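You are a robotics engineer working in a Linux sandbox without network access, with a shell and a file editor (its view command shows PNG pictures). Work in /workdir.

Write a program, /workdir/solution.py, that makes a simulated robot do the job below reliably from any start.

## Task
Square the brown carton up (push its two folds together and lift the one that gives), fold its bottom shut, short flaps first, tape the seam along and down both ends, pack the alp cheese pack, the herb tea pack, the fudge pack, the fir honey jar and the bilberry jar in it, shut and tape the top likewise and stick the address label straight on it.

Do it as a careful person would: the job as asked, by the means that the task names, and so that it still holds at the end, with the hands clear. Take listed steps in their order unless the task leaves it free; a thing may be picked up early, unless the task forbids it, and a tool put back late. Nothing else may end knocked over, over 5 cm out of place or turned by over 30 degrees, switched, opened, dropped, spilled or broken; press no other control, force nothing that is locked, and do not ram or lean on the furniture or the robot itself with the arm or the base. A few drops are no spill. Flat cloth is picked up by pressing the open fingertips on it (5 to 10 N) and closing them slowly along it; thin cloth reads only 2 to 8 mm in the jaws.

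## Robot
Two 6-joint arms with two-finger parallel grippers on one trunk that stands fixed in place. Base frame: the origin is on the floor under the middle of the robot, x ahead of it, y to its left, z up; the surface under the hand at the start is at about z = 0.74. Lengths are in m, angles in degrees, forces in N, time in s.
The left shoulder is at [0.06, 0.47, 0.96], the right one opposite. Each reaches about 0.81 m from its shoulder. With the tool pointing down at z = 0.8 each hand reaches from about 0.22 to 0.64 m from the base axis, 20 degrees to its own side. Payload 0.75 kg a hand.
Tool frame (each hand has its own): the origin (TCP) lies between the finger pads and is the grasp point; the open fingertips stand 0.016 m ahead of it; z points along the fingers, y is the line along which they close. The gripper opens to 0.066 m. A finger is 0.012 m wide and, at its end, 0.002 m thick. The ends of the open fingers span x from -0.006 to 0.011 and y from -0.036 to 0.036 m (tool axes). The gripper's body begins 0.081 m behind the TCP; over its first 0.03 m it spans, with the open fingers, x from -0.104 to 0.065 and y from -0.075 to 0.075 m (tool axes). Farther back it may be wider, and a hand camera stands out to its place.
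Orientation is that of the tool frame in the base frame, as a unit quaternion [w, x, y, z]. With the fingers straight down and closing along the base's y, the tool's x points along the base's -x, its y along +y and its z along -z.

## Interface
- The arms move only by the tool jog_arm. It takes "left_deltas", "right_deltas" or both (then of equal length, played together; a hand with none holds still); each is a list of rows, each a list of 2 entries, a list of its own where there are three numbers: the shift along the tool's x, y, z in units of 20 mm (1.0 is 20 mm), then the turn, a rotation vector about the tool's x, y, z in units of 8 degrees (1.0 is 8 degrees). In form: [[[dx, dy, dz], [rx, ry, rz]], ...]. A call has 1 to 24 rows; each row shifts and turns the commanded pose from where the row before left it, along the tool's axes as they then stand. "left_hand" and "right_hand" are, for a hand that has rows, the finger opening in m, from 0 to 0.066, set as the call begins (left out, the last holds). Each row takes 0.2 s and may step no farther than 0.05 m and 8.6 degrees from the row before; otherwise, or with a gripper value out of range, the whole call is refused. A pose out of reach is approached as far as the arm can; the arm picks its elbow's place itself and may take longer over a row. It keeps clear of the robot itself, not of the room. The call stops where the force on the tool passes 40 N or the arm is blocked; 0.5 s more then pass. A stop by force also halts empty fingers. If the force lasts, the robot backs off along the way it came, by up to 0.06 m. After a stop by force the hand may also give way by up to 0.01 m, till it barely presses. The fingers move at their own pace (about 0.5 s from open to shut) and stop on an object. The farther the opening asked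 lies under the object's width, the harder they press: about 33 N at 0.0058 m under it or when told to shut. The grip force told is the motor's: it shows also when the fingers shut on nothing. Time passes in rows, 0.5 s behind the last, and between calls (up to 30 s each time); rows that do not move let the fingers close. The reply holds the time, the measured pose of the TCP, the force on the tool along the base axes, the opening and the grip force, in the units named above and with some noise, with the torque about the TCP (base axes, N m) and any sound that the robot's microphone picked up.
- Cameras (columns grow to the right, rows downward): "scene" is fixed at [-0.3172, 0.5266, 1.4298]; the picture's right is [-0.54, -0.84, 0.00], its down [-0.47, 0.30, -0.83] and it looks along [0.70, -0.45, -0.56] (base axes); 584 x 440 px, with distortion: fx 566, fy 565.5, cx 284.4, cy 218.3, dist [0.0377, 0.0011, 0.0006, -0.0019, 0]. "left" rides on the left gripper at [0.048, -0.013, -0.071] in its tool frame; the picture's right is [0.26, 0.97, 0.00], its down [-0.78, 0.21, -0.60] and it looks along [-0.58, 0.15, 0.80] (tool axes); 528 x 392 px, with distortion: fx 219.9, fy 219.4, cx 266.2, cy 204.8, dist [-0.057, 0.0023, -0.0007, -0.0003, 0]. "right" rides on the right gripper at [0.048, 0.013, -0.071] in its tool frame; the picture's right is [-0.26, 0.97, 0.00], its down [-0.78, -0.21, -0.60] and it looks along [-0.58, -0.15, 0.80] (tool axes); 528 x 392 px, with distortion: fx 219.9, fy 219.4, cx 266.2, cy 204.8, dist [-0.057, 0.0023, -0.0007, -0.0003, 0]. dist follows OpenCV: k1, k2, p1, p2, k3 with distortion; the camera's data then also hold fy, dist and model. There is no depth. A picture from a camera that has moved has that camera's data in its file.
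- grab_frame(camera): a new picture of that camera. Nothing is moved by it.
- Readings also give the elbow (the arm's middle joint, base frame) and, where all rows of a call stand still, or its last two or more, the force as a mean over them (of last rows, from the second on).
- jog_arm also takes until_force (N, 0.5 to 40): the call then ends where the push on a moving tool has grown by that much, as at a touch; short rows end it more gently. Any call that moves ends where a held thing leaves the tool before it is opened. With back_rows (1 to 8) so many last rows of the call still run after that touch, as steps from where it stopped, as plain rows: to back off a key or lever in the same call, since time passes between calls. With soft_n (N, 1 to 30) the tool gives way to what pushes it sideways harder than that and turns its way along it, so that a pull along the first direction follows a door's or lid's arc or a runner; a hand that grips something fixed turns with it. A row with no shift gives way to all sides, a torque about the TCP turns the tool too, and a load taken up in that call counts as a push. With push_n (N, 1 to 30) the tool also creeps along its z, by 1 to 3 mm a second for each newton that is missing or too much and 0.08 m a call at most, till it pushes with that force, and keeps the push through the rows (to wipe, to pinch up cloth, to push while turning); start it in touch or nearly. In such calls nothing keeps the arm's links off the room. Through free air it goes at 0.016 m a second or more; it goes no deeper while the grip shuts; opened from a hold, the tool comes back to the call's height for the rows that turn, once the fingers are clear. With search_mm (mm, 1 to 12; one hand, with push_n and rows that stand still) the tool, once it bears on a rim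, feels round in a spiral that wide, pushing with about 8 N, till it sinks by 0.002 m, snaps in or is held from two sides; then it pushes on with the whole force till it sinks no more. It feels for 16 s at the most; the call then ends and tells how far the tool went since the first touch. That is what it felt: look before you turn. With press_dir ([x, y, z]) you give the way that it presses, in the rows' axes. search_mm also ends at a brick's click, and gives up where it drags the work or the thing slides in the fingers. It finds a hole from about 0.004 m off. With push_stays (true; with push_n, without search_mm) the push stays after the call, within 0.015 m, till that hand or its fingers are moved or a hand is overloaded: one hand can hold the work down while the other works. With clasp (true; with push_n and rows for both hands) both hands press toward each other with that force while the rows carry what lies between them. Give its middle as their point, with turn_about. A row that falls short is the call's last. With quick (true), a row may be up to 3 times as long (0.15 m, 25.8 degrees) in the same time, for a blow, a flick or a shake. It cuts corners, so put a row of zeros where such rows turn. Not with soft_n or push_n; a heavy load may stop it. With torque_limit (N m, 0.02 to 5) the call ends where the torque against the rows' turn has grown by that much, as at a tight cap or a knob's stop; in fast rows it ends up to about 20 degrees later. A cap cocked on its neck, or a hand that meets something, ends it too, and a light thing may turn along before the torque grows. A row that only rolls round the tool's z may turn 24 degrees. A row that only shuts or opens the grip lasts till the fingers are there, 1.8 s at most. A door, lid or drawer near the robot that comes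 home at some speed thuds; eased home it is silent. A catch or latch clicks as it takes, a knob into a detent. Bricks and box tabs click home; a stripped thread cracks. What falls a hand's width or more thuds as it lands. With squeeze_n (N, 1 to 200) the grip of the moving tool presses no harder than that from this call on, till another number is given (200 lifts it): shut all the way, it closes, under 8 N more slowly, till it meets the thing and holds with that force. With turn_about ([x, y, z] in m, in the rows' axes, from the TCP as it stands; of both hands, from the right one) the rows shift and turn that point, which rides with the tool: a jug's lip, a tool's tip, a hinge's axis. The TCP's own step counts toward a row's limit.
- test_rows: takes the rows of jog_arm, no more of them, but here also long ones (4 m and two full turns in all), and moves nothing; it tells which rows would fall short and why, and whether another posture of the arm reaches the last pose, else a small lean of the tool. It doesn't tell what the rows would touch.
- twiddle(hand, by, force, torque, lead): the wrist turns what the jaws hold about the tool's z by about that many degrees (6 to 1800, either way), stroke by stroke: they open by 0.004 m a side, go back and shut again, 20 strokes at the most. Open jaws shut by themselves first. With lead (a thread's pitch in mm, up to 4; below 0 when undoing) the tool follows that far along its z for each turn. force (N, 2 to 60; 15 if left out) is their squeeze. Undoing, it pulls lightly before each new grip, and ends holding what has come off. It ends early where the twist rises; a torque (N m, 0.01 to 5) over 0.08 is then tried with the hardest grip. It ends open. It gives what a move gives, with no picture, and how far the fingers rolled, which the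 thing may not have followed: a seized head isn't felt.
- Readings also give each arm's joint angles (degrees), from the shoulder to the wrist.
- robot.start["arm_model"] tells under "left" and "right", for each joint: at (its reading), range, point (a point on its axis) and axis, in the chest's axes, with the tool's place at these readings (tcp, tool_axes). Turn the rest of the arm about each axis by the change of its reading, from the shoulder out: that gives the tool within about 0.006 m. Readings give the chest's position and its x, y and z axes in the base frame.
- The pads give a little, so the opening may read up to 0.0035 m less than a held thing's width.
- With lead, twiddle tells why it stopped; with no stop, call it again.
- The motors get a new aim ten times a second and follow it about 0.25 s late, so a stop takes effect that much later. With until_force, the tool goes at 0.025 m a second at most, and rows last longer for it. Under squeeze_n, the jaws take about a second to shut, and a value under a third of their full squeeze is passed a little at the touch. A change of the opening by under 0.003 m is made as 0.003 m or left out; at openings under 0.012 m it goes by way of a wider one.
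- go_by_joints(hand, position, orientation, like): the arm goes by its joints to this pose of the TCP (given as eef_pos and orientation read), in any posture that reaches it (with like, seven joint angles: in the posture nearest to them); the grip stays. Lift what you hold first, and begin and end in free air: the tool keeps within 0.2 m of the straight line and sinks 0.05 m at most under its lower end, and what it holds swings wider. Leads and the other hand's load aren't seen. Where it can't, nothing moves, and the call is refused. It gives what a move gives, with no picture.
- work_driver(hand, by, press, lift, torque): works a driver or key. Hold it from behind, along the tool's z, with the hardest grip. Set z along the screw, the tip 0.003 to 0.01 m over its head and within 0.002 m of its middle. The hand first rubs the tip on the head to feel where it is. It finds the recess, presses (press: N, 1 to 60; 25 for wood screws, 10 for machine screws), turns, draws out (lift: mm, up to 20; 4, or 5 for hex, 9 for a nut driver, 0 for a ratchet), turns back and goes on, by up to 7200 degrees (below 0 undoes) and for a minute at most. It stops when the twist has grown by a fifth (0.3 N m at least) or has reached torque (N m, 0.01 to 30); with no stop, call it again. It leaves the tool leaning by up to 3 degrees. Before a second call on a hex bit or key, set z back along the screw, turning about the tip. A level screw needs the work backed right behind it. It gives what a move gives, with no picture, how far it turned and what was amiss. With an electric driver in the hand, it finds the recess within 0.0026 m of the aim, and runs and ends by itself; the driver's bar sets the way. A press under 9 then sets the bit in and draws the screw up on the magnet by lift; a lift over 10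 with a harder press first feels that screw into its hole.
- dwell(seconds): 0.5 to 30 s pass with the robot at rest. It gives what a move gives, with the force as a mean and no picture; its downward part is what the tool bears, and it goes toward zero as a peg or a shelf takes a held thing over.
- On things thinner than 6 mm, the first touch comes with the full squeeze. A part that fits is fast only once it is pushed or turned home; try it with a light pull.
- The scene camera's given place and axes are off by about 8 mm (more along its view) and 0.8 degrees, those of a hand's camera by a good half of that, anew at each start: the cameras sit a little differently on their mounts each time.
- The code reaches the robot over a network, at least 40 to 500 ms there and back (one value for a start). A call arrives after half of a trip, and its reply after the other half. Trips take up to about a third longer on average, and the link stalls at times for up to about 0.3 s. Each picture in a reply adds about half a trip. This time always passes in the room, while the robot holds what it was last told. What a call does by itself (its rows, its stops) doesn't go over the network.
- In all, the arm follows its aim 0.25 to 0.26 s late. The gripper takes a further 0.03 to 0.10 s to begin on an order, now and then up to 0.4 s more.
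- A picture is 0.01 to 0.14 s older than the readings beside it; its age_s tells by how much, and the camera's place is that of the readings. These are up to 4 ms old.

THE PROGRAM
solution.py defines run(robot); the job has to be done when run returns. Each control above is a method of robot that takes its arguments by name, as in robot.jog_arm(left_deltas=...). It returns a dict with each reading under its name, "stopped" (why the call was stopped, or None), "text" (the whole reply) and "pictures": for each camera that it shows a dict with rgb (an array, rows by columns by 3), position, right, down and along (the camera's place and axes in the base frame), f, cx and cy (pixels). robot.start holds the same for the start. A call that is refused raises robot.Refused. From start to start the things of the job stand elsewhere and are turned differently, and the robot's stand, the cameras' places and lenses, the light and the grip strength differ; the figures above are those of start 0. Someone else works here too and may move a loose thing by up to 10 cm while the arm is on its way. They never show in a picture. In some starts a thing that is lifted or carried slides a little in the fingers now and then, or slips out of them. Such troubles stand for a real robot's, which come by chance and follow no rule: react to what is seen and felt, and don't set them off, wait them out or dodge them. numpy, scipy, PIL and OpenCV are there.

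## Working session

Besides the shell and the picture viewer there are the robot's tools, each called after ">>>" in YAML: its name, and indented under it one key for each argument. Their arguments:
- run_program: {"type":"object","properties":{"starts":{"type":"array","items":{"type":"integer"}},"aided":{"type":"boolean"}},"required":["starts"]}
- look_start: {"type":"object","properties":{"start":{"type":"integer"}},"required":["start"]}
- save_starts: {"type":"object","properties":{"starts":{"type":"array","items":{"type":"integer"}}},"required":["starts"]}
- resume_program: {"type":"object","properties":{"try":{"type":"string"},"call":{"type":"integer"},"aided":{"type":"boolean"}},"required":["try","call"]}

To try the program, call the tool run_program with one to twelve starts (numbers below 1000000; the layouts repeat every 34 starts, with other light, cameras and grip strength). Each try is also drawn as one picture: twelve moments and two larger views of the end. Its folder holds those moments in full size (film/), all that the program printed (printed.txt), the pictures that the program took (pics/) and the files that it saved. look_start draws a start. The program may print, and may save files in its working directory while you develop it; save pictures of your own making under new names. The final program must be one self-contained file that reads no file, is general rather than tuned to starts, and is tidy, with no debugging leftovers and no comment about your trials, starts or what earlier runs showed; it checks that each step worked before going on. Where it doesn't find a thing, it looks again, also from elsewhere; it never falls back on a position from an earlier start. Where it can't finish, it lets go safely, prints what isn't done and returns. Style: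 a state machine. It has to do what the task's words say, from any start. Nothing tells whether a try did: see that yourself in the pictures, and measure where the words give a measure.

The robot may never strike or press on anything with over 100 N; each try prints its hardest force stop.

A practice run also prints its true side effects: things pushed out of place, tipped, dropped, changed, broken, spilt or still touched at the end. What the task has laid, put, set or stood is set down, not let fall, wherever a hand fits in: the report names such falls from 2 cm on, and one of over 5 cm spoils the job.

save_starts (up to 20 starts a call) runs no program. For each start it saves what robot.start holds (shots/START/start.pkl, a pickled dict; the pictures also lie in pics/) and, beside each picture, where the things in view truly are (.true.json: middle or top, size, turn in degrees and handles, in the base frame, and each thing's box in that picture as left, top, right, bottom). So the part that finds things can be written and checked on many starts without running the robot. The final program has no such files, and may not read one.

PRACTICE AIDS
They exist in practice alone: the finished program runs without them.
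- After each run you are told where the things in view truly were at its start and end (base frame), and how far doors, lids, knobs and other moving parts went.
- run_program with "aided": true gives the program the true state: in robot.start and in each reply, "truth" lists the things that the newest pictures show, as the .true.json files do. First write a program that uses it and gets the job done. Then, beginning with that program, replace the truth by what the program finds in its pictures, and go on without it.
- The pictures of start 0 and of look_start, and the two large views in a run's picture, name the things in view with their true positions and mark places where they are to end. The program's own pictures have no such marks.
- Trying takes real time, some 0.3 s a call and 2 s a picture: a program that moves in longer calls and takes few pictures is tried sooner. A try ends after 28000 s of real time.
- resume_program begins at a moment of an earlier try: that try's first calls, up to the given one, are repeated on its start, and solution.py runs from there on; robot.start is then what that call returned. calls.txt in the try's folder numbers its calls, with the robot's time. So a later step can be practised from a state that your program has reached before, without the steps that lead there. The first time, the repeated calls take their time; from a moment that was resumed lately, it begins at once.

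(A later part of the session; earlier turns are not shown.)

```bash
cd /workdir; cat src/p6_shut.py
```

```text
# ---------------------------------------------------------------- shutting and taping

FLAP_OPTIONS = list(itertools.product((0, -0.025, 0.025), (-0.1, 0.1, 0.35, 0.65), (-0.25, 0, 0.25, 0.5, 0.8), range(0, 360, 45)))
SHORT_DOWN = 85             # from this angle on a short flap lets the long ones pass over it
SHORT_LOW = 62              # from this one on it can be held down for them
LONG_OVER = 35              # from this angle on a long flap keeps the short ones down
LONG_DOWN = 45              # from this angle on the open hand comes down on both long flaps
SPRUNG = 52                 # where the long flaps spring back to
TOP_SWERVE = 0.008          # how far the roller is thrown aside as the push turns from the end to the top
SHUT = vec(89, SPRUNG, 89, SPRUNG), np.full(4, 90.0)        # the flaps before and after they are taped
TAPE_COURSE = {"far end": (np.linspace(vec(-END, 0, TOP - 0.016), vec(-END, 0, TOP - 0.036), 4), -X),
               "seam": (np.linspace(vec(-0.108, 0, TOP), vec(0.108, 0, TOP), 19), Z),
               "near end": (np.linspace(vec(END, 0, TOP - 0.016), vec(END, 0, TOP - 0.036), 4), X)}


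def fingertip_on(point, normal, axes):
    """The pose in which the shut fingertips just touch a board whose middle plane passes through a point."""
    return at_tip(point + (BOARD / 2 + np.abs(normal @ axes[:, :2]) @ (0.006, 0.002)) * normal, axes)


def long_stages(first, last):
    return [(angle, np.interp(angle, (-40, 0), (0.075, 0.055))) for angle in np.linspace(first - 4, last, 10)]


def push_side(stages):
    """1 where a flap is pushed from outside, -1 where it is pushed from inside."""
    return 1 if stages[-1][0] >= stages[0][0] else -1


def flap_dislike(along, out, aside, roll):
    return 4 * abs(along) + 0.5 * np.hypot(out, aside) + 0.3 * (roll % 90 > 0)


def wedge(across, aside, roll):
    """The open hand in the carton's frame, one fingertip on the far short flap, the other finger's back on the near one."""
    axes = axes_from(-Z - 0.58 * X + aside * Y, X - 0.58 * Z)
    return at_tip(vec(-0.051, across, HINGES[0] - 0.005) + OPEN / 2 * axes[:, 1], axes @ spin(Z, roll))


def gun_turns():
    """The poses in which the tape gun is turned before it is tilted. Tipped past upright, it would swing in the jaws."""
    return [pose((0.42, -0.33, 1.06), gun_grip((0, 0, yaw))[:3, :3]) for yaw in (-60, -118)]


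def stripe_contrast(view, frame, points, normal):
    """How much the hue differs from that on either side, at points on a face of the carton. NaN where they don't show."""
    across = vec(-0.042, -0.011, 0.011, 0.042) + vec(-0.008, 0, 0.008)[:, None]
    spots = carry(frame, points[:, None, None] + across[..., None] * Y)
    pixels, tones = view.pixels(within(view.frame(), spots)), view.tones()
    hues = np.stack([view.sample(tones[..., k], pixels) for k in (0, 1)], -1)
    facing = unit(view.frame()[:3, 3] - spots[:, 1, 1]) @ frame[:3, :3] @ normal > 0.3
    contrast = np.linalg.norm(hues[:, :, 1:3] - hues[:, :, ::3].mean(2, keepdims=True), axis=-1).min(2).max(1)
    return np.where(facing & (view.sample(view.open, pixels) > 0.9).all((1, 2)), contrast, np.nan)


class Shut(SetUp):
    """The steps that fold the flaps at the carton's upper end and tape them down."""

    swerve = 0.0            # how far beside the seam the roller is aimed, so that it runs on it

    def ways_to_push(self, arm, flap, stages):
        """The ranked ways for a hand to push a flap through stages: its angles, each with the radius that is pushed."""
        def way(*option):
            start, *hands = self.finger_way(arm, flap, stages, *option)
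            return [shifted(start, 0.04 * Z), *hands, shifted(hands[4], 0.05 * Z)]

        others = [block for k, block in enumerate(self.carton.panel_blocks[:8]) if k % 4 != flap]
        return self.ranked(arm, way, FLAP_OPTIONS, self.blocks(carton=False) + others, flap_dislike, gap=0)

    def push_flaps(self, pushes, force, hold, chosen=None):
        """Pushes two facing flaps at once, so that the pushes cancel, and holds them while their creases set.

        pushes holds the flap and its stages for each hand.
        """
        body = self.body

        def away(arm, stage):
            flap, stages = pushes[arm]
            return push_side(stages) * self.carton.normal(flap, stages[stage][0])

        chosen = chosen or self.choose_pair(*(self.ways_to_push(arm, *pushes[arm]) for arm in self.arms), (0, 0),
                                            lambda left, right: 25 * abs(left[0] - right[0]))
        ways = {arm: self.finger_way(arm, *pushes[arm], *option) for arm, option in chosen.items()}
        self.approach({arm: way.pop(0) for arm, way in ways.items()}, dict.fromkeys(ways, 0), dict.fromkeys(ways, 0.04 * Z),
                      self.confirm_carton)
        try:
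            body.move({arm: way[:-2] for arm, way in ways.items()}, step=0.01, rest=0)
            body.move({arm: way[-2:] for arm, way in ways.items()}, step=0.01, rest=hold,
                      push={arm: -force * away(arm, -1) for arm in ways})
        except Trouble:
            reached = min(np.linalg.norm((way - arm.where)[:, :3, 3], axis=1).argmin() for arm, way in ways.items())
            body.move({arm: way[reached::-1] for arm, way in ways.items()}, step=0.008, push=dict.fromkeys(ways, 0 * Z))
            raise
        say('held', true_box(), [((a.where - a.target)[:3, 3] * 1000).round() for a in self.arms])
        body.move({arm: way[-2:3:-1] for arm, way in ways.items()}, step=0.015, rest=0, push=dict.fromkeys(ways, 0 * Z))
        body.move({arm: shifted(arm.target, 0.05 * Z + 0.01 * away(arm, 4)) for arm in ways})

    def finger_way(self, arm, flap, stages, along, out, aside, roll):
        """The shut hand clear of a flap's edge, then behind the flap at each stage. It leans outward and toward its shoulder."""
        carton, side = self.carton, push_side(stages)
        outward, crease = carton.outward(flap), carton.outward(flap + 1)
        crease = crease * np.sign(crease @ (arm.shoulder - carton.frame[:3, 3]))

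        def axes(angle):
            lean = out * np.interp(angle, (90, 140), (1, 0.6)) * outward + aside * np.interp(angle, (20, 95), (1, flap % 2)) * crease
            return axes_from(-Z - lean, carton.outward(roll / 90))

        hands = [fingertip_on(carton.on_flap(flap, angle, radius, along), side * carton.normal(flap, angle), axes(angle))
                 for angle, radius in stages]
        first = stages[0][0]
        return [shifted(hands[0], 0.015 * side * carton.normal(flap, first) + 0.022 * max(-side * sin(first), 0) * outward), *hands]

    def push_short_flaps(self, deepest):
        stages = [(angle, np.interp(angle, (-20, 10, 90, 115), (0.075, 0.06, 0.06, 0.042)))
                  for angle in np.linspace(min(self.carton.upper[::2]) - 6, deepest, 10)]
        self.push_flaps({self.left: (0, stages), self.right: (2, stages)}, 2, 22)
        self.carton.upper[::2], self.carton.shear = 0.56 * deepest, 90
        self.measure_flaps(0, 2)

    def fold_short_flaps(self):
        """Folds them in far past level, since they spring back by two fifths. The goods limit that at the top."""
        self.measure_flaps(0, 2)
        for deepest, enough in ((137, SHORT_LOW), (141, SHORT_LOW)) if self.upright else ((155, 90), (158, 100), (158, SHORT_DOWN)):
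            if min(self.carton.upper[::2]) < enough:
                self.push_short_flaps(deepest)
        if min(self.carton.upper[::2]) < SHORT_LOW:
            raise Trouble("the short flaps don't stay down")

    def tuck(self):
        """Holds both short flaps down with the open left hand while the right one brings a long flap over them."""
        body, left, right = self.body, self.left, self.right
        frame, stages = self.carton.frame, long_stages(self.carton.upper[1], 84)

        def way(*option):
            return [shifted(frame @ wedge(*option), up * Z) for up in [0.07] + [0] * (len(stages) + 1)]

        blocks = self.blocks(carton=False) + [replace(self.carton, upper=self.carton.upper - 15).panel_blocks[k] for k in (0, 3, 7)]
        blocks += [replace(self.carton, upper=np.full(4, angle)).panel_blocks[5] for angle in (30, 50, 70)]
        wedges = self.ranked(left, way, itertools.product((-0.033, -0.024), (-0.1, 0.05, 0.2, 0.35), ROLLS), blocks, gap=OPEN)
        chosen = self.choose_pair(wedges, self.ways_to_push(right, 1, stages), (OPEN, 0))
        self.approach({left: way(*chosen[left])[1]}, {left: OPEN}, {left: 0.07 * Z}, self.confirm_carton, 0.008)
        body.stay(left, rows=2, push={left: -3 * Z})
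        self.carton.upper[::2] = 95
        self.push_flaps({right: (1, stages)}, 2, 10, {right: chosen[right]})
        body.move({left: shifted(left.target, 0.08 * Z)}, step=0.012, push={left: 0 * Z})
        self.carton.upper[:3] = 87, 48, 87
        self.measure_flaps(1, 3)
        if self.carton.upper[1] < LONG_OVER:
            raise Trouble("the long flap does not stay over the short ones", then="fold_short_flaps")

    def push_long_flaps(self):
        """Folds both at once. Where one is ahead, the empty carton would give way, so that hand only backs its wall."""
        least, flaps = min(self.carton.upper[1::2]), {self.left: 3, self.right: 1}
        folded = [flap for flap in (1, 3) if self.upright or self.carton.upper[flap] < least + 12]
        self.push_flaps({arm: (flap, long_stages(least, 91) if flap in folded else [(0, -0.012)] * 10)
                         for arm, flap in flaps.items()}, 7 if len(folded) == 2 else 2, 12)
        self.carton.upper[folded] = SPRUNG

    def fold_long_flaps(self):
        self.measure_flaps(1, 3)
        if max(self.carton.upper[1::2]) < LONG_OVER:
            if self.upright:
                self.tuck()
            elif self.attempt:
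                self.push_short_flaps(158)
        for _ in range(3):
            if min(self.carton.upper[1::2]) < LONG_DOWN:
                self.push_long_flaps()
                self.measure_flaps(1, 3)
            if max(self.carton.upper[1::2]) < LONG_OVER:
                break
        if min(self.carton.upper[1::2]) < LONG_DOWN:
            raise Trouble("the long flaps don't stay down")
        self.carton.upper[::2] = 89

    def hold_gun(self, held):
        """Notes how the tape gun sits in the right hand, or that it has left it."""
        self.held = held
        self.right.hold(*() if held is None else (held, GUN_BALLS, GUN_WEIGHT, 96))
        self.right.push_point = FINGERTIP * Z if held is None else carry(held, ROLLER)

    def lose_gun(self):
        """Notes that the tape gun has slipped out of the hand, to be sought below it."""
        frame = self.right.where @ self.held
        self.gun.place, self.gun.slipped = vec(*frame[:2, 3], azimuth(frame[:3, 0])), True
        self.loose.append(self.gun)
        self.hold_gun(None)

    def gun_arc(self):
        """The hand's way up from the lying tape gun, round its nose while that still rests on the table."""
        arc = [shifted(gun_grip(self.gun.place), ahead * heading(self.gun.place[2]) + up * Z)
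               for ahead, up in ((0, 0), (0.003, 0.03), (0.02, 0.09), (0.05, 0.15), (0.05, 0.25))]
        return arc[:2] + [self.right.leaned_in(hand, min(hand[2, 3] - TABLE, 0.18)) for hand in arc[2:]]

    def fetch_gun(self):
        """Lifts the tape gun in a light grip, so that it swings nose down, and then grips it hard."""
        if self.held is None:
            self.find_gun()
            if not self.in_reach(self.gun):
                self.shift_gun(self.gun_place())
            self.take_gun(180)
            self.loose.remove(self.gun)
            self.hold_gun(gun_in_hand())
            self.body.move({self.right: self.gun_arc()[1:-1]}, step=0.015, rest=0, squeeze_n=14)
        self.body.move({self.right: self.gun_arc()[-1]}, step=0.015, rest=5)
        self.body.move({self.right: gun_turns()}, step=0.02, rest=0, squeeze_n=200)

    def return_gun(self):
        if self.held is None:
            return
        if self.upright:
            foot = footprints([self.carton.frame])
            homes = [(cost + crowding(foot, gun_room(gun))[0], gun.place) for gun, cost in self.homes() if self.in_reach(gun)]
            self.gun.place = min(homes + [(1.5, self.gun.place)], key=lambda home: home[0])[1]
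        right, arc = self.right, self.gun_arc()
        self.travel({right: gun_turns()[-1]})
        self.body.move({right: [gun_turns()[0], arc[-1]]}, step=0.02, rest=0)
        self.body.move({right: arc[-2::-1]}, step=0.01, rest=3)
        self.hold_gun(None)
        self.loose.append(self.gun)
        self.leave_gun()

    def check_tape(self):
        """Looks at the seam and at both ends. Tape that is missing or broken is laid afresh."""
        views = self.inspect(0.02, (1, 6, 1, 6), SHUT)
        frame = self.carton.frame
        for arm, flap in (self.left, 0), (self.right, 2):
            outward = self.carton.outward(flap)
            views += self.look(frame[:3, 3] + END * outward + 0.035 * Z, 0.21,
                               {arm: azimuth(outward) - vec(48, 35, 20, 0)}, elevations=(28, 38))[:1]
        for name, (points, normal) in TAPE_COURSE.items():
            contrast = np.fmax.reduce([stripe_contrast(view, frame, points, normal) for view in views])
            say(name, (contrast * 100).round())
            if np.mean(contrast < 0.06) > 0.1:
                raise Trouble(f"there is not enough tape on the {name}", then="place_for_taping")
        return "peel_label" if self.upright else None

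    def roller(self, along, up, tilt):
        """The right hand's pose for a stage of the roller."""
        aside = self.swerve - wrist_flex(tilt)
        return self.carton.frame @ shifted(roller_at(along, up, tilt), aside * Y) @ np.linalg.inv(self.held)

    def sight_gun(self):
        """Sees the tape gun and the carton together, so that the roller comes down right on the seam."""
        point, seam = carry(self.carton.frame, (-0.14, 0, 0.08)), azimuth(self.carton.frame[:3, 0])
        views = self.look(point, 0.3, {self.left: seam - vec(90, 75, 60)}, elevations=(40, 50, 60))
        views += self.look(point, 0.3, {self.left: seam - vec(20, 0, -15)}, elevations=(40, 50, 60))[:1]
        self.find_carton(views, 0.006, 3, 1, (1, 4, 1, 4), SHUT if self.attempt else ())

        def held(values):
            return nudge(values[3:]) @ gun_in_hand(values[0], (values[1], 0, values[2]))

        fits = [fit(views, lambda values: placed(self.right.where @ held(values), GUN), "anything",
                    np.r_[GUN_DROOP + more, np.zeros(8)], (6, 0.012, 0.006, 0.002, 0.002, 0.002, 1, 1, 1), 0.03,
                    hiders=self.hiders(self.gun), creases=True) for more in (0, -9, 9, 18)]
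        result = max(fits, key=lambda found: found.support)
        say('gun', result.values, round(result.support, 2), result.marks, true_gun(self))
        if result.support < 0.5:
            raise Trouble("the tape gun does not show in the hand", then="return_gun" if self.attempt else None)
        self.hold_gun(held(result.values))

    def sweep(self, stages):
        """The balls that the right arm fills as the roller goes through some stages."""
        centres, radii = self.right.balls(self.right.joints([self.roller(*stage) for stage in stages])[0])
        return centres.reshape(1, -1, 3), np.tile(radii, len(stages))

    def press_down(self, hands, gap, force, other):
        """The left hand comes down on the carton's top in the easiest of some poses, given in the carton's frame."""
        left, frame = self.left, self.carton.frame
        goal = frame @ self.choose(left, lambda hand: [shifted(frame @ hand, 0.06 * Z), frame @ hand], zip(hands),
                                   self.blocks(carton=False), gap=gap, other=other)[0]
        self.approach({left: shifted(goal, 0.008 * Z)}, {left: gap}, {left: 0.06 * Z}, step=0.01)
        self.body.move({left: shifted(goal, 0.003 * Z)}, rows=4, rest=2, push={left: -force * Z})

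    def lift_left(self):
        left = self.left
        self.body.move({left: shifted(left.where, 0.02 * Z) @ pose(-0.04 * Z)}, step=0.01, push={left: 0 * Z})

    def roll(self, stages, force, step=0.006, rest=1):
        """Leads the roller through stages (along, up, tilt), pushing along and up with the two forces given.

        Tells how far along and up it has got.
        """
        right, axes = self.right, self.carton.frame[:3, :3]
        self.body.move({right: [self.roller(*stage) for stage in stages]}, step=step, turn=3, rest=rest,
                       push={right: axes @ (force[0], 0, force[1])})
        along, aside, up = within(self.carton.frame, carry(right.where, right.push_point))
        self.swerve = np.clip(self.swerve - 0.5 * (aside + wrist_flex(stages[-1][2])), -0.015, 0.015)
        say(np.round(stages[-1], 3), self.body.reply.get('heard') or '', self.snap('scene') and true_gun(self))
        return along, up - TOP

    def round_edge(self, stages, force, passed):
        """Moves the pressed roller on by small steps till it rolls round an edge. Tells whether that was felt."""
        return any(passed(*self.roll([stage], force, rest=0)) for stage in stages)

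    def tape(self):
        """Holds the long flaps down and draws the tape up the far end, along the seam and down the near end."""
        if self.held is None:
            return "fetch_gun"
        self.swerve = 0.0
        self.travel({self.right: self.roller(-WALL - 0.04, -0.02, 0)})
        self.sight_gun()
        if self.taping_costs([self.carton.frame])[0] > 1.2:
            raise Trouble("the carton has got out of the tape gun's reach", then="return_gun")
        self.press_down([at_tip(vec(0.08, 0, TOP), axes_from(-Z - lean * X, Y) @ spin(Z, roll))
                         for lean in (0.55, 0.4) for roll in ROLLS], OPEN, 8, self.sweep([(-0.045, ROLLER_RADIUS, 8)]))
        try:
            self.lay_tape()
        except Trouble:
            self.tear_off()
            raise
        self.lift_left()

    def tear_off(self):
        """Takes the tape gun up and away while the left hand still holds the carton, which cuts the tape."""
        right = self.right
        outward = unit((carry(right.where, right.push_point) - self.carton.frame[:3, 3]) * (1, 1, 0))
        self.body.move({right: [right.drawn_in(shifted(right.where, 0.015 * outward + up * Z)) for up in (0.015, 0.07, 0.13)]},
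                       step=0.012, push={right: 0 * Z})

    def lay_tape(self):
        body, right, wall, top = self.body, self.right, WALL, ROLLER_RADIUS
        self.roll([(-wall - 0.012, -LEG - 0.004, -3)], (0, 0), 0.012)
        body.trim(right, tolerance=0.003)
        self.roll([(-wall, -LEG + 0.012, -3)], (6, 0), 0.003, 2)
        pressed, _ = self.roll([(-wall, -0.008, 0)], (6, 0))
        if not self.round_edge([(-wall + 1.5 * max(up - 0.008, 0), up, 0) for up in np.arange(-0.002, 0.03, 0.0025)], (6, 0),
                               lambda along, _: along > pressed + 0.01):
            raise Trouble("the roller does not get round the carton's edge")
        self.carton.upper[:] = 90
        self.swerve -= TOP_SWERVE
        self.roll([(-0.075, top, 6)], (0, -8), 0.012)
        self.roll([(-0.04, top, 8)], (0, -8))
        self.lift_left()
        self.press_down([at_tip(vec(0, -0.066, TOP), leaning(lean, toward) @ spin(Z, roll))
                         for lean, toward in ((42, -65), (48, -75)) for roll in ROLLS], 0, 5,
                        self.sweep([(-0.04, top, 8), (0.02, top, 20), (0.07, top, 32)]))
        for along, tilt in (0.02, 20), (0.07, 34):
            self.roll([(along, top, tilt)], (0, -8))
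        _, level = self.roll([(0.115, top, 54)], (0, -8))
        self.round_edge([(along, top, 58) for along in np.arange(0.12, 0.156, 0.004)], (0, -7.5), lambda _, up: up < level - 0.008)
        for up in -0.012, -0.025, -0.04, -LEG:
            self.roll([(wall, up, 63)], (-4.5, 0), 0.005)
        self.roll([(wall + 0.012, -LEG, 63)], (0, 0), 0.004, 0)
        self.roll([(wall + 0.03, -0.04, 52), (wall + 0.04, -0.01, 40)], (0, 0), 0.008)
        self.roll([(wall + 0.035, 0.02, 32), (wall + 0.02, 0.05, 25), (wall - 0.01, 0.08, 20)], (0, 0), 0.012)
```

```bash
cd /workdir; cat src/p0_base.py src/p1_arm.py
```

```text
"""Sets up a carton, packs it, tapes it shut and labels it, with two arms and their cameras.

Lengths are in m, angles in degrees, forces in N. Poses are 4 x 4 matrices in the base frame.
"""
import itertools
from collections import Counter
from contextlib import suppress
from dataclasses import dataclass, field, replace

import cv2
import numpy as np
from scipy.ndimage import map_coordinates
from scipy.spatial.transform import Rotation

X, Y, Z = np.eye(3)
TABLE = 0.74


class Trouble(Exception):
    """A step did not go as it should. then names the state to go back to, unless that is the same one."""

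    def __init__(self, message, then=None):
        super().__init__(message)
        self.then = then


class NoWay(Trouble):
    """None of the ways that were thought of is within reach and clear."""


# ---------------------------------------------------------------- geometry

def vec(*values):
    return np.array(values, float)


def unit(v):
    return v / np.linalg.norm(v, axis=-1, keepdims=True)


def sin(degrees):
    return np.sin(np.radians(degrees))


def cos(degrees):
    return np.cos(np.radians(degrees))


def wrap(degrees, period=360):
    return (degrees + period / 2) % period - period / 2


def azimuth(v):
    return np.degrees(np.arctan2(v[..., 1], v[..., 0]))


def heading(degrees):
    return vec(cos(degrees), sin(degrees), 0)


def spin(axis, degrees):
    """The rotation about an axis, or one for each of several angles."""
    return Rotation.from_rotvec(np.multiply.outer(np.radians(degrees), unit(axis))).as_matrix()


def rotation(rotation_vector):
    return Rotation.from_rotvec(rotation_vector, degrees=True).as_matrix()


def turn_between(a, b):
    """The rotation vector from pose a to pose b, in the axes of a."""
    relative = np.swapaxes(a[..., :3, :3], -1, -2) @ b[..., :3, :3]
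    return Rotation.from_matrix(relative).as_rotvec(degrees=True)


def axes_from(z, y):
    """Axes with the given z, and y as near to the given one as it can be."""
    z = unit(z)
    y = unit(y - z * (y @ z))
    return np.column_stack([np.cross(y, z), y, z])


def pose(position=(0, 0, 0), axes=np.eye(3)):
    matrix = np.zeros(np.shape(axes)[:-2] + (4, 4))
    matrix[..., :3, :3], matrix[..., :3, 3], matrix[..., 3, 3] = axes, position, 1
    return matrix


def shifted(frame, shift):
    return pose(shift) @ frame


def carry(frame, points):
    """Points given in a frame, in that frame's parent."""
    return np.asarray(points, float) @ frame[:3, :3].T + frame[:3, 3]


def within(frame, points):
    """Points given in a frame's parent, in that frame."""
    return (np.asarray(points, float) - frame[:3, 3]) @ frame[:3, :3]


def between(a, b, shares):
    """The poses at these shares of the straight way from a to b."""
    shares = np.asarray(shares, float)[:, None]
    return pose(a[:3, 3] + shares * (b[:3, 3] - a[:3, 3]), a[:3, :3] @ rotation(shares * turn_between(a, b)))


@dataclass
class Block:
    """A cuboid that the arms have to keep clear of."""
    frame: np.ndarray
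    half: np.ndarray

    @classmethod
    def spanning(cls, low, high, frame=np.eye(4)):
        low, high = vec(*low), vec(*high)
        return cls(frame @ pose((low + high) / 2), (high - low) / 2)

    def distance(self, points):
        beyond = np.abs(within(self.frame, points)) - self.half
        return np.linalg.norm(np.maximum(beyond, 0), axis=-1) + np.minimum(beyond.max(-1), 0)


# ---------------------------------------------------------------- the arms

UPPER_ARM, FOREARM, HAND, ELBOW_BEND = 0.30594, 0.3, 0.2, 11.31
WRIST_REACH = 0.601
# The wrist stays bent to one side, because rows can't pass through its straight position.
JOINT_LOW = vec(-168, -98, 8, -168, 10, -168)
JOINT_HIGH = vec(168, 66, 172, 168, 121, 168)
JOINT_LEVER = np.radians(vec(0.5, 0.5, 0.4, 0.2, 0.2, 0.12))
JOINT_FRICTION = vec(0.1, 0.95, 0.48, 0.15, 0.15, 0.1)
JOINT_STIFFNESS = vec(160, 170, 150, 70, 45, 6)
FINGERTIP = 0.016
OPEN = 0.066
DOWN = axes_from(-Z, Y)
FINGER_RINGS = vec(0.001, 0.011, 0.023, 0.038, 0.055, 0.075)
TIP_BALLS = 12
HAND_BALLS = np.array([(0, y, -0.092, 0.02) for y in (-0.058, -0.03, 0, 0.03, 0.058)]
                      + [(0.05, y, -0.086, 0.017) for y in (-0.012, 0.012)]
                      + [(-0.082, 0, -0.12, 0.03), (-0.04, 0, -0.125, 0.026)]
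                      + [(0, 0, z, 0.036) for z in (-0.128, -0.165, -0.2)])
NO_LOAD = np.zeros((0, 4))
ROBOT_BLOCKS = [Block.spanning((-0.3, -0.64, 0.6), (0.18, 0.64, 0.83)),
                Block.spanning((-0.26, -0.06, 0.8), (-0.14, 0.06, 1.8))]


def at_tip(point, axes):
    """The tool pose with the fingertips at a point."""
    return pose(point - FINGERTIP * axes[:, 2], axes)


def leaning(degrees, toward):
    """Tool axes, pointing down but for a lean toward an azimuth, the jaws closing in the plane of the lean."""
    return spin(Z, toward + 90) @ spin(X, degrees) @ DOWN


class Arm:
    """One arm: its kinematics, its shape and what it was last told."""

    def __init__(self, name):
        self.name = name
        self.mirror = -1 if name == "left" else 1
        self.shoulder = vec(0.06, -0.47 * self.mirror, 0.96)
        self.offsets = np.zeros(6)      # true joint angles less their readings
        self.read = np.zeros(6)         # the joint angles that the motors report
        self.aim = np.zeros(6)          # the true joint angles wanted
        self.sent = np.zeros(6)         # the command that is to bring them about
        self.drift = np.zeros(6)        # the way that each joint last moved
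        self.push = np.zeros(3)         # the force that the hand is to exert
        self.push_point = FINGERTIP * Z
        self.gap = OPEN
        self.shunned = []               # joint angles at which the robot would not go on
        self.hold()

    def hold(self, frame=pose(axes=DOWN), balls=NO_LOAD, weight=0.0, max_tilt=120):
        """Notes what the hand holds: its frame in the tool's, balls round it, its weight and how far its z may tip."""
        self.load = np.c_[carry(frame, balls[:, :3]), balls[:, 3]]
        self.weight, self.upward, self.max_tilt = weight, frame[:3, 2], max_tilt

    def chain(self, q):
        """The elbow, the wrist, and the axes of the base, the forearm and the tool."""
        base = spin(Z, self.mirror * q[..., 0])
        elbow = self.shoulder + UPPER_ARM * (base @ spin(Y, q[..., 1] + ELBOW_BEND))[..., 2]
        fore = base @ spin(Y, q[..., 1] + q[..., 2])
        tool = fore @ spin(Z, self.mirror * q[..., 3]) @ spin(Y, q[..., 4]) @ spin(Z, self.mirror * q[..., 5])
        return elbow, elbow + FOREARM * fore[..., 2], base, fore, tool

    def tool(self, q):
        _, wrist, _, _, axes = self.chain(q)
        return pose(wrist + HAND * axes[..., 2], axes)

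    def joints(self, frames):
        """Joint angles for tool poses, and how far inside its range the arm stays (degrees or mm)."""
        frames = np.asarray(frames)
        span = frames[..., :3, 3] - HAND * frames[..., :3, 2] - self.shoulder
        reach = np.linalg.norm(span, axis=-1)
        fold = np.degrees(np.arccos(np.clip(
            (reach ** 2 - UPPER_ARM ** 2 - FOREARM ** 2) / (2 * UPPER_ARM * FOREARM), -1, 1)))
        upper = np.degrees(np.arccos(span[..., 2] / reach)
                           - np.arctan2(FOREARM * sin(fold), UPPER_ARM + FOREARM * cos(fold)))
        m = np.swapaxes(spin(Z, azimuth(span)) @ spin(Y, upper + fold), -1, -2) @ frames[..., :3, :3]
        q = np.stack([self.mirror * azimuth(span), upper - ELBOW_BEND, fold + ELBOW_BEND,
                      self.mirror * azimuth(m[..., :, 2]), np.degrees(np.arccos(np.clip(m[..., 2, 2], -1, 1))),
                      self.mirror * np.degrees(np.arctan2(m[..., 2, 1], -m[..., 2, 0]))], -1)
        return q, np.minimum(np.minimum(q - JOINT_LOW, JOINT_HIGH - q).min(-1), 1000 * (WRIST_REACH - reach))

    def drawn_in(self, frame):
        """A tool pose, shifted toward the shoulder as far as is needed to bring it well within reach."""
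        span = frame[:3, 3] - HAND * frame[:3, 2] - self.shoulder
        return shifted(frame, -unit(span) * max(np.linalg.norm(span) + 0.012 - WRIST_REACH, 0))

    def leaned_in(self, frame, lever):
        """A tool pose, leaned toward the shoulder about a point so far below it, as is needed to bring it well within reach."""
        foot = frame[:3, 3] - lever * Z
        poses = pose(foot, spin(np.cross(Z, self.shoulder - foot), np.arange(16))) @ shifted(frame, -foot)
        return poses[np.argmax(np.minimum(self.joints(poses)[1], 12))]

    def give(self, q, force):
        """How far the joints yield when the hand exerts a force."""
        elbow, wrist, base, fore, tool = self.chain(q)
        point = wrist + tool @ (HAND * Z + self.push_point)
        axes = [self.mirror * Z, base[:, 1], base[:, 1], self.mirror * fore[:, 2],
                (fore @ spin(Z, self.mirror * q[3]))[:, 1], self.mirror * tool[:, 2]]
        pivots = np.array([self.shoulder, self.shoulder, elbow, wrist, wrist, wrist])
        return np.degrees(np.cross(axes, point - pivots) @ force / JOINT_STIFFNESS)

    def hand_balls(self, gap, load):
        """Balls (x, y, z, radius) that fill the hand and its load, in the tool frame, fingertips first."""
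        radius = np.minimum(0.001 + 0.195 * FINGER_RINGS, 0.012)
        width = np.minimum(0.006 + 0.39 * FINGER_RINGS, 0.03) - radius
        fingers = [(a * w, b * (gap / 2 + r), FINGERTIP - d, r)
                   for d, r, w in zip(FINGER_RINGS, radius, width) for a in (-1, 1) for b in (-1, 1)]
        return np.vstack([fingers, HAND_BALLS, load])

    def balls(self, q, gap=None, load=None):
        """Centres and radii of balls that fill the arm, for each row of joint angles. The upper arm's come last."""
        hand = self.hand_balls(self.gap if gap is None else gap, self.load if load is None else load)
        elbow, wrist, _, _, tool = self.chain(np.atleast_2d(q))
        centres = [wrist[:, None] + (hand[:, :3] + HAND * Z) @ np.swapaxes(tool, 1, 2),
                   wrist[:, None] + vec(0.15, 0.3, 0.45, 0.6, 0.8)[:, None] * (elbow - wrist)[:, None],
                   elbow[:, None] + vec(0, 0.25, 0.5, 0.75, 1)[:, None] * (self.shoulder - elbow)[:, None],
                   np.broadcast_to(self.shoulder - 0.08 * Z, (len(tool), 1, 3))]
        return np.concatenate(centres, 1), np.r_[hand[:, 3], [0.038] * 5, 0.055, 0.045, 0.045, 0.045, 0.08, 0.1]

    def apart(self, q, other, gap=None):
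        """The room left to the balls of the other arm, for each row of joint angles."""
        centres, radii = self.balls(q, gap)
        distances = np.linalg.norm(centres[:, :, None] - other[0][:, None], axis=-1)
        return (distances - radii[:, None] - other[1]).min((1, 2)) - 0.008

    def rooms(self, q, blocks, other=None, gap=None, touching=False):
        """The room between the arm and each obstacle, for each row of joint angles.

        other holds the balls of the other arm. With touching, the fingertips and the load don't count.
        """
        centres, radii = self.balls(q, gap)
        moving = np.arange(len(radii) - 6)
        if touching:
            moving = np.r_[TIP_BALLS:len(moving) - 5 - len(self.load), moving[-5:]]
        points, sizes = centres[:, moving], radii[moving]
        room = [(block.distance(points) - sizes).min(1) for block in blocks + ROBOT_BLOCKS]
        room.append((points[..., 2] - TABLE - sizes).min(1))
        own = np.linalg.norm(points[:, :-5, None] - centres[:, None, -5:], axis=-1)
        room.append((own - sizes[:-5, None] - radii[-5:]).min((1, 2)) - 0.008)
        if other is not None:
            room.append(self.apart(q, other, gap))
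        return np.array(room)

    def clearance(self, *arguments):
        return self.rooms(*arguments).min(0)

    @property
    def where(self):
        """The tool's pose as measured."""
        return self.tool(self.read + self.offsets)

    @property
    def target(self):
        return self.tool(self.aim)

    @property
    def tip(self):
        return carry(self.where, FINGERTIP * Z)


def joint_line(points, spacing):
    """Evenly spaced joint angles along a chain of joint angles, both ends included."""
    points = np.array(points)
    along = np.r_[0, np.cumsum(np.linalg.norm(np.diff(points, axis=0) * JOINT_LEVER, axis=1) + 1e-9)]
    marks = np.linspace(0, along[-1], int(along[-1] / spacing) + 2)
    return np.column_stack([np.interp(marks, along, joint) for joint in points.T])


def find_route(arm, goal, blocks, other, gap):
    """A chain of joint angles from the arm's aim to a goal that keeps clear of everything, or None."""
    ends = np.array([arm.aim, goal])
    end_rooms = arm.rooms(ends, blocks, other, gap)[:, None] - 0.003
    least_upright = min(cos(arm.max_tilt), arm.target[2, :3] @ arm.upward - 0.03)
    rng = np.random.default_rng(0)

    def clear(a, b):
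        line = joint_line([a, b], 0.015)
        from_ends = np.linalg.norm((line[:, None] - ends) * JOINT_LEVER, axis=-1)
        wanted = np.minimum((end_rooms + 0.12 * from_ends).min(2), 0.022)
        return (np.all(arm.tool(line)[:, 2, :3] @ arm.upward > least_upright)
                and np.all(arm.rooms(line, blocks, other, gap) > wanted))

    def length(chain):
        return np.linalg.norm(np.diff(chain, axis=0) * JOINT_LEVER, axis=1).sum()

    def shortened(chain):
        for _ in range(60):
            marks = joint_line(chain, 0.03)
            i, j = np.sort(rng.choice(len(marks), 2, replace=False))
            along = np.array([length(chain[:k + 1]) for k in range(len(chain))]) / length(chain) * (len(marks) - 1)
            shorter = np.vstack([chain[along < i], marks[[i, j]], chain[along > j + 1e-6]])
            if length(shorter) < length(chain) - 0.01 and clear(marks[i], marks[j]):
                chain = shorter
        return chain

    if clear(*ends):
        return ends
    trees = [[ends[:1]], [ends[1:]]]
    for k in range(1200):
        grown, opposite = trees[k % 2], trees[1 - k % 2]
        if k < 12:
            sample = arm.joints(shifted(arm.tool(ends[k % 2]), 0.04 * (1 + k // 2) * Z))[0]
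        else:
            sample = ends[0] + rng.uniform(-0.2, 1.2, 6) * (ends[1] - ends[0]) + rng.normal(0, 30, 6)
        sample = np.clip(sample, JOINT_LOW + (3, 3, 22, 3, 3, 3), JOINT_HIGH - 3)
        branch = min(grown, key=lambda chain: length([chain[-1], sample]))
        node = branch[-1] + (sample - branch[-1]) * min(1, rng.uniform(0.04, 0.3) / length([branch[-1], sample]))
        if not clear(branch[-1], node):
            continue
        grown.append(np.vstack([branch, node]))
        for meeting in sorted(opposite, key=lambda chain: length([chain[-1], node]))[:2]:
            if clear(node, meeting[-1]):
                chain = np.vstack([grown[-1], meeting[::-1]])
                return shortened(chain[::-1] if k % 2 else chain)
    return None


class Body:
    """Moves the two arms and keeps their readings."""

    def __init__(self, robot):
        self.robot = robot
        self.left, self.right = self.arms = Arm("left"), Arm("right")
        self.sounds = []
        self.note(robot.start)
        for arm in self.arms:
            self.adopt(arm)

    def other(self, arm):
        return self.right if arm is self.left else self.left

    def note(self, reply):
        self.reply = reply
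        if reply.get("heard"):
            self.sounds.append(str(reply["heard"]))
        for arm in self.arms:
            w, x, y, z = reply[arm.name + "_orientation"]
            frame = pose(reply[arm.name + "_eef_pos"], Rotation.from_quat([x, y, z, w]).as_matrix())
            arm.read = arm.joints(frame)[0]

    @staticmethod
    def adopt(arm):
        """Takes the measured pose as the commanded one, as the robot does after a stop."""
        arm.sent, arm.aim = arm.read.copy(), arm.read + arm.offsets
        arm.drift, arm.push = np.zeros(6), np.zeros(3)

    def opening(self, arm):
        return self.reply[arm.name + "_finger_gap"]

    def force(self, arm):
        return vec(*self.reply[arm.name + "_contact_force"])

    def play(self, tracks, rest=1, push=None, gaps=None, **options):
        """Follows rows of joint angles, leading the soft joints by their friction and by the push wanted."""
        count = len(next(iter(tracks.values())))
        states = {}
        for arm, track in tracks.items():
            force = vec(*(push or {}).get(arm, arm.push))
            aim, drift, rows = arm.aim, arm.drift, [np.r_[arm.sent, arm.aim, arm.drift, arm.push]]
            for k, q in enumerate(track, 1):
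                now = arm.push + (force - arm.push) * k / count
                drift, aim = np.clip(drift + (q - aim) / 0.15, -1, 1), q
                rows.append(np.r_[q - arm.offsets + JOINT_FRICTION * drift + arm.give(q, now + arm.weight * Z), q, drift, now])
            states[arm] = np.array(rows)
        parts = np.ones(count)
        for arm, rows in states.items():
            frames = arm.tool(rows[:, :6])
            parts = np.maximum.reduce([parts, np.linalg.norm(np.diff(frames[:, :3, 3], axis=0), axis=1) / 0.042,
                                       np.linalg.norm(turn_between(frames[:-1], frames[1:]), axis=1) / 7.8])
        marks = np.r_[0, np.concatenate([k + np.arange(1, n + 1) / n for k, n in enumerate(np.ceil(parts))]),
                      [count] * rest]
        for arm, rows in states.items():
            states[arm] = np.column_stack([np.interp(marks, np.arange(count + 1), column) for column in rows.T])
        for arm, gap in (gaps or {}).items():
            options[arm.name + "_hand"] = arm.gap = float(gap)
        for first in range(0, len(marks) - 1, 24):
            self.send({arm: rows[first:first + 25] for arm, rows in states.items()}, options)

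    def send(self, states, options):
        deltas = {}
        for arm, rows in states.items():
            frames = arm.tool(rows[:, :6])
            shifts = np.einsum("nij,ni->nj", frames[:-1, :3, :3], np.diff(frames[:, :3, 3], axis=0))
            turns = turn_between(frames[:-1], frames[1:])
            deltas[arm.name + "_deltas"] = np.stack([shifts / 0.02, turns / 8], 1).tolist()
            arm.sent, arm.aim, arm.drift, arm.push = np.split(rows[-1], [6, 12, 18])
        self.note(self.robot.jog_arm(**deltas, **options))
        short = any("out of reach" in key for key in self.reply)
        if short or self.reply["stopped"]:
            for arm in states:
                self.adopt(arm)
                arm.shunned += [arm.aim] if short else []
            raise Trouble("a pose was out of reach" if short else f"the arm stopped: {self.reply['stopped']}")

    def move(self, ways, step=0.025, turn=6.0, rows=1, **options):
        """Goes in straight lines through one or more tool poses for each arm, the arms in step."""
        ways = {arm: np.concatenate([[arm.target], np.reshape(way, (-1, 4, 4))]) for arm, way in ways.items()}
        counts = rows
        for way in ways.values():
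            counts = np.maximum(counts, np.maximum(np.linalg.norm(np.diff(way[:, :3, 3], axis=0), axis=1) / step,
                                                   np.linalg.norm(turn_between(way[:-1], way[1:]), axis=1) / turn))
        counts = np.ceil(counts - 1e-6)
        tracks = {}
        for arm, way in ways.items():
            frames = np.concatenate([between(a, b, np.arange(1, n + 1) / n) for a, b, n in zip(way, way[1:], counts)])
            tracks[arm], margins = arm.joints(frames)
            jumps = np.abs(np.diff(np.vstack([arm.aim, tracks[arm]]), axis=0))
            if margins.min() < min(-3, arm.joints(way[0])[1] - 1) or jumps.max() > 60:
                raise Trouble(f"the {arm.name} arm can't follow its way")
        self.play(tracks, **options)

    def stay(self, *arms, **options):
        self.move({arm: arm.target for arm in arms}, **options)

    def grip(self, arm, gap, **options):
        self.stay(arm, gaps={arm: gap}, rest=4, **options)

    def feel(self, directions, limit, stride=0.004):
        """Moves hands on till each meets something, and leaves them just touching. Tells how far each went."""
        def resistance(arm):
            return (1500 * (arm.target - arm.where)[:3, 3] - self.force(arm)) @ directions[arm]

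        starts = {arm: arm.target for arm in directions}
        idle = {arm: np.clip(resistance(arm), 0, 7) for arm in directions}
        for _ in range(int(limit / stride) + 3):
            free = [arm for arm in directions if resistance(arm) < idle[arm] + 12]
            if not free:
                break
            self.move({arm: shifted(arm.target, stride * directions[arm]) for arm in free})
        else:
            raise Trouble("a hand did not meet what it felt for")
        gone = {arm: ((arm.where - starts[arm])[:3, 3] @ way) * way for arm, way in directions.items()}
        self.move({arm: shifted(starts[arm], gone[arm]) for arm in directions}, rest=0)
        return gone

    def settle(self, *arms):
        """In free air, learns how far each arm sags under its command, to make up for it from now on."""
        for arm in arms:
            arm.sent = arm.sent + 0.7 * np.clip(arm.read + arm.offsets - arm.aim, -3, 3)

    def trim(self, *arms, tolerance=0.0015):
        """In free air, moves the hands on till they are measured where they were told to go."""
        for _ in range(2):
            goals = {arm: arm.target for arm in arms if np.linalg.norm(
                carry(arm.where, arm.push_point) - carry(arm.target, arm.push_point)) > tolerance}
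            for arm in goals:
                error = np.clip(arm.read + arm.offsets - arm.aim, -4, 4)
                arm.aim, arm.sent = arm.aim + error, arm.sent + error
            if goals:
                self.move(goals, rest=1)

    def travel(self, goals, blocks, gaps=None):
        """Takes the arms to tool poses (or joint angles) by routes that keep clear of the blocks and each other."""
        goals = {arm: goal if goal.ndim == 1 else arm.joints(goal)[0] for arm, goal in goals.items()}
        gaps = gaps or {}
        if any(arm.joints(arm.tool(q))[1] < -3 or q[2] < 16 for arm, q in goals.items()):
            raise Trouble("a goal is out of reach")
        for order in itertools.permutations(goals):
            routes, standing = {}, {arm: arm.aim for arm in self.arms}
            for arm in order:
                other = self.other(arm)
                route = find_route(arm, goals[arm], blocks, other.balls(standing[other]), gaps.get(arm))
                if route is None:
                    break
                routes[arm], standing[arm] = route, goals[arm]
            else:
                break
        else:
            raise Trouble("no clear route")
        lines = {arm: joint_line(route, 0.035) for arm, route in routes.items()}
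        count = max(map(len, lines.values()))
        even = {arm: line[np.minimum(np.arange(count), len(line) - 1)] for arm, line in lines.items()}
        together = len(even) == 1 or self.left.apart(even[self.left], self.right.balls(even[self.right])).min() > 0.025
        for batch in [even] if together else [{arm: line} for arm, line in lines.items()]:
            self.play({arm: line[1:] for arm, line in batch.items()}, rest=2,
                      push={arm: np.zeros(3) for arm in batch}, gaps={arm: gaps[arm] for arm in batch if arm in gaps})
            self.settle(*batch)
```

```bash
cd /workdir; cat src/p9_job.py src/p8_label.py; cat runs/098_start140/printed.txt | grep -n -i -E "while|blocked|hardest" | head -20
```

```text
# ---------------------------------------------------------------- the state machine

# Each state is a method, which may name the state to go on with. Otherwise the next one in this table follows.
STATES = {
    "survey": "find the things on the table",
    "gather": "bring the goods within easy reach",
    "make_room": "make room for squaring",
    "square": "square the carton up",
    "true_up": "make its walls stay square",
    "stand_up": "stand it on end",
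    "fold_short_flaps": "fold the short flaps",
    "fold_long_flaps": "fold the long flaps",
    "place_for_taping": "place the carton for taping",
    "fetch_gun": "take up the tape gun",
    "tape": "tape the seam",
    "return_gun": "put the tape gun back",
    "check_tape": "check the tape",
    "turn_over": "turn the carton over",
    "align": "place it for packing",
    "splay": "open its top",
    "pick": "take up the goods",
    "put": "pack the goods",
    "peel_label": "peel the label off",
    "stick_label": "stick the label on",
    "press_label": "press the label down",
    "tidy_gun": "leave the tape gun where it belongs",
    "rest": "take the hands clear",
}
# After trouble a state is tried again, but after these the carton has to be sought first.
RECOVERIES = {"square": "make_room", "stand_up": "find_fallen", "turn_over": "find_turned",
              "fold_short_flaps": "bring_back", "fold_long_flaps": "bring_back"}
TRIES = 4
SLIPS = 20                  # so many things may slip out of the hands before that counts against the tries


class Job(Label):
    def __init__(self, robot):
        super().__init__(robot)
        self.state = self.task = "survey"
        self.failures, self.slips = Counter(), 0

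    def step(self):
        """Runs one state. After trouble the hands withdraw, and the robot looks afresh and tries again."""
        order = [*STATES, "done"]
        stage = self.state, self.upright, self.packed
        self.task, self.attempt = self.state if self.state in STATES else self.task, self.failures[stage]
        try:
            self.state = getattr(self, self.state)() or order[order.index(self.state) + 1]
        except (Trouble, self.robot.Refused) as trouble:
            print(f"While trying to {STATES[self.task]}: {trouble}.")
            say('TROUBLE', [(f.name, f.lineno) for f in traceback.extract_tb(trouble.__traceback__)][1:4])
            slipped = self.withdraw()
            self.slips += slipped
            self.failures[stage] += not slipped or self.slips > SLIPS
            if self.failures[stage] >= TRIES:
                self.state = "give_up"
            else:
                self.state = getattr(trouble, "then", None) or RECOVERIES.get(self.state, self.state)

    def withdraw(self):
        """Lets go of all that the hands aren't meant to hold and backs them off. Tells whether a load has left them."""
        body, loads = self.body, sum(len(arm.load) for arm in self.arms)
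        with suppress(Trouble, self.robot.Refused):
            body.move({arm: arm.where for arm in self.arms}, rows=2, rest=3, push=dict.fromkeys(self.arms, 0 * Z))
        if self.taken and not self.holds_thing():
            self.lose_thing()
        if self.held is not None and not self.holds_gun():
            self.lose_gun()
        for arm in self.arms:
            if not len(arm.load) and arm.gap <= 0.02 and body.opening(arm) > 0.0005:
                with suppress(Trouble, self.robot.Refused):
                    body.grip(arm, min(body.opening(arm) + 0.015, OPEN))
        goals = {arm: self.way_out(arm) for arm in self.arms}
        for arms in self.arms, [self.left], [self.right]:
            with suppress(Trouble, self.robot.Refused):
                body.move({arm: goals[arm] for arm in arms}, step=0.012)
        return sum(len(arm.load) for arm in self.arms) < loads

    def way_out(self, arm):
        """A pose a little back and up for a hand that is close to something."""
        close = arm.clearance(arm.aim, self.blocks())[0] < 0.05
        poses = [shifted(arm.target, up * Z) @ pose(-back * Z) for back, up in ((0.04, 0.04), (0, 0.05), (0.04, 0))]
        return next((hand for hand in poses if close and arm.joints(hand)[1] > -2), arm.target)

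    def rest(self):
        self.travel({arm: RESTING for arm in self.arms}, {arm: OPEN for arm in self.arms if not len(arm.load)})

    def give_up(self):
        """Puts down what the hands hold, takes them clear and tells what is left."""
        for needed, action in ((self.taken, self.put_aside), (self.held is not None, self.return_gun),
                               (self.pinch, self.return_label), (True, self.rest)):
            if needed:
                with suppress(Trouble, self.robot.Refused):
                    action()
        end = "top" if self.upright else "bottom"
        print(f"Giving up at the carton's {end}, with {self.packed} of {len(self.goods)} goods packed. "
              f"Not done: {STATES[self.task]}, and all that follows it.")
        return "done"


def run(robot):
    job = Job(robot)
    while job.state != "done":
        job.step()


# ---------------------------------------------------------------- labelling

LABEL_PLACE = vec(0, 0.04, TOP)
LABEL_BALLS = vec(*itertools.product((-0.03, 0.03), (-0.015, 0.015), (-0.01,), (0.04,)))


def pinch_point(yaw):
    """Where the label is taken: near one of the two corners that stand out from the feeder."""
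    return vec(-0.046, -0.019 * np.sign(yaw), 0)


def pinching(yaw, pitch, roll):
    """The right hand at a corner of the label, in the label's frame."""
    return at_tip(pinch_point(yaw), spin(Z, yaw) @ spin(Y, pitch) @ axes_from(X, Z) @ spin(Z, roll))


def laid(yaw):
    """The label's frame on the carton, turned so that the corner in the hand lies toward the right arm."""
    return pose(LABEL_PLACE, spin(Z, 180 * (yaw > 0)))


class Label(Pack):
    """The steps that bring the address label from its feeder onto the carton."""

    pinch = None            # the hand's yaw, pitch and roll on the label, while it holds that
    pinched_at = None       # the hand's pose as it took it

    def peel_label(self):
        body, right, label = self.body, self.right, self.label
        self.find_thing(label, right)
        frame = label.frame @ pose(FEEDER * Z)

        def way(*option):
            grip = frame @ pinching(*option)
            return [shifted(grip, -0.035 * heading(label.place[2] + option[0])), grip] + [
                shifted(grip, frame[:3, :3] @ (ahead, 0, up))
                for ahead, up in ((0, 0.01), (0.003, 0.025), (0.01, 0.045), (0.025, 0.07), (0.04, 0.1), (0.04, 0.16))]

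        def dislike(yaw, pitch, roll):
            laying = self.carton.frame @ laid(yaw) @ pinching(yaw, pitch - 15, roll)
            cost = self.rate(right, [[shifted(laying, 0.1 * Z), laying]], self.blocks(carton=False), gap=0)[0][0]
            return cost + abs(abs(yaw) - 65) / 30 + (pitch - 35) / 20 + 0.3 * (yaw > 0)

        options = itertools.product((-65, -50, -75, -35, 65, 50, 75, 35), (35, 45), ROLLS)
        pinch = self.choose(right, way, options, self.blocks(label), dislike, gap=0.03)
        say('pinch', pinch)
        poses = way(*pinch)
        self.approach({right: poses[0]}, {right: 0.03}, {right: 0.06 * Z}, lambda: self.confirm_thing(label))
        body.trim(right)
        body.move({right: poses[1]}, step=0.008)
        body.grip(right, 0)
        body.move({right: poses[2:]}, step=0.008)
        self.pinch, self.pinched_at = pinch, poses[1]
        right.hold(np.linalg.inv(pinching(*pinch)), LABEL_BALLS, 0, 60)

    def release_label(self):
        self.pinch = None
        self.right.hold()

    def return_label(self):
        """Lays the label back on its feeder."""
        self.approach({self.right: shifted(self.pinched_at, 0.005 * Z)}, {}, {self.right: 0.1 * Z}, step=0.008)
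        self.body.grip(self.right, 0.012)
        self.release_label()
        self.body.move({self.right: self.right.target @ pose(-0.08 * Z)}, step=0.008)

    def sight_label(self, grip):
        """Sees the label hang from the right hand over the carton. Tells how it has slid in the fingers."""
        frame = self.right.where @ np.linalg.inv(grip)
        views = self.look(frame[:3, 3] - 0.05 * Z, 0.25, {self.left: range(90, 181, 15)}, elevations=(50, 65))

        def slid(x, y, twist, *droop):
            return pose(corner + (x, y, 0), rotation(droop) @ spin(Z, twist)) @ pose(-corner)

        corner, sag = pinch_point(self.pinch[0]), 32 * heading(0.88 * self.pinch[0] + 90)
        result = max((fit(views, lambda values: placed(frame @ slid(*values), LABEL), "white", np.r_[0, 0, twist, sag],
                          (0.005, 0.005, 8, 10, 10, 1e-3), 0.02, 0.005) for twist in (0, -18, 18)),
                     key=lambda result: result.support)
        say('hanging', result.values, round(result.support, 2), true_label(self))
        if result.support < 0.25:
            self.release_label()
            raise Trouble("the label is not in the hand", then="peel_label")
        return slid(*result.values[:3], 0, 0, 0)

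    def stick_label(self):
        """Lays the label on, and holds it down with the left hand while the right one draws out from under it."""
        body, right = self.body, self.right
        if self.pinch is None:
            return
        self.inspect(0.02, 1)
        yaw, pitch, roll = self.pinch
        frame, grip = self.carton.frame @ laid(yaw), pinching(yaw, pitch - 15, roll)
        self.travel({right: shifted(frame @ grip, 0.1 * Z)})
        hand = frame @ np.linalg.inv(self.sight_label(grip)) @ grip
        self.confirm_carton()
        body.move({right: shifted(hand, 0.06 * Z)})
        body.trim(right)
        body.move({right: shifted(hand, 0.006 * Z)}, step=0.006)
        self.release_label()
        self.press_down([at_tip(carry(laid(yaw), 0.035 * X), leaning(lean, toward) @ spin(Z, roll))
                         for lean in (35, 25, 45) for toward in (-60, -30) for roll in ROLLS], 0, 5, right.balls(right.aim))
        body.grip(right, 0.012)
        back = -heading(azimuth(hand[:3, 2]))
        body.move({right: [shifted(hand, 0.008 * Z + 0.015 * back), shifted(hand, 0.008 * Z + 0.06 * back),
                           shifted(hand, 0.05 * Z + 0.1 * back)]}, step=0.006)
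        self.lift_left()

    def find_label(self):
        """Where the label lies on the carton: how far along and across the seam, and its turn."""
        views = self.inspect(0.02, 1)

        def lying_on_top(values):
            return placed(self.carton.frame @ pose((*values[:2], TOP), spin(Z, values[2])), LABEL)

        result = fit(views, lying_on_top, "white", (*LABEL_PLACE[:2], 0), (0.02, 0.02, 12), 0.03, 0.005)
        say('label', result.values, round(result.support, 2), true_label(self))
        if result.support < 0.25:
            raise Trouble("the label does not show on the carton", then="peel_label")
        return result.values

    def press_label(self):
        """Dabs the label down all over, since a rub would drag the carton along, and checks how it lies."""
        body, right = self.body, self.right
        along, across, turn = self.find_label()
        frame = self.carton.frame @ pose((along, across, TOP), spin(Z, turn))
        self.travel({self.left: RESTING})

        def way(lean, roll):
            return [frame @ at_tip(x * X, spin(Y, lean) @ DOWN @ spin(Z, roll)) for x in (0, 0.023, 0.046, -0.023, -0.046)]

        dabs = way(*self.choose(right, way, itertools.product((0, 15, 30), ROLLS), self.blocks(carton=False), gap=0.05))
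        self.approach({right: shifted(dabs[0], 0.012 * Z)}, {right: 0.015}, {right: 0.05 * Z}, self.confirm_carton)
        for gap in 0.015, 0.052:
            body.grip(right, gap)
            for dab in dabs:
                body.move({right: [shifted(dab, 0.012 * Z), shifted(dab, 0.002 * Z)]}, step=0.012, rest=0)
                body.stay(right, rows=2, rest=2, push={right: -4 * Z})
                body.move({right: shifted(dab, 0.012 * Z)}, rows=2, rest=0, push={right: 0 * Z})
        body.move({right: shifted(right.target, 0.06 * Z)})
        turn = self.find_label()[2]
        if abs(turn) > 8:
            print(f"Not done: the label is on, but askew by {abs(turn):.0f} degrees.")
157:While trying to take up the goods: the fir honey jar is not in the hand.
237:While trying to tape the seam: the arm stopped: stopped in row 7 (right hand): the arm was blocked; the commanded pose is now the measured one.
240:While trying to tape the seam: the arm stopped: stopped in row 8 (right hand): the arm was blocked; the commanded pose is now the measured one.
266:While trying to tape the seam: the arm stopped: stopped in row 6 (right hand): the arm was blocked; the commanded pose is now the measured one.
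```

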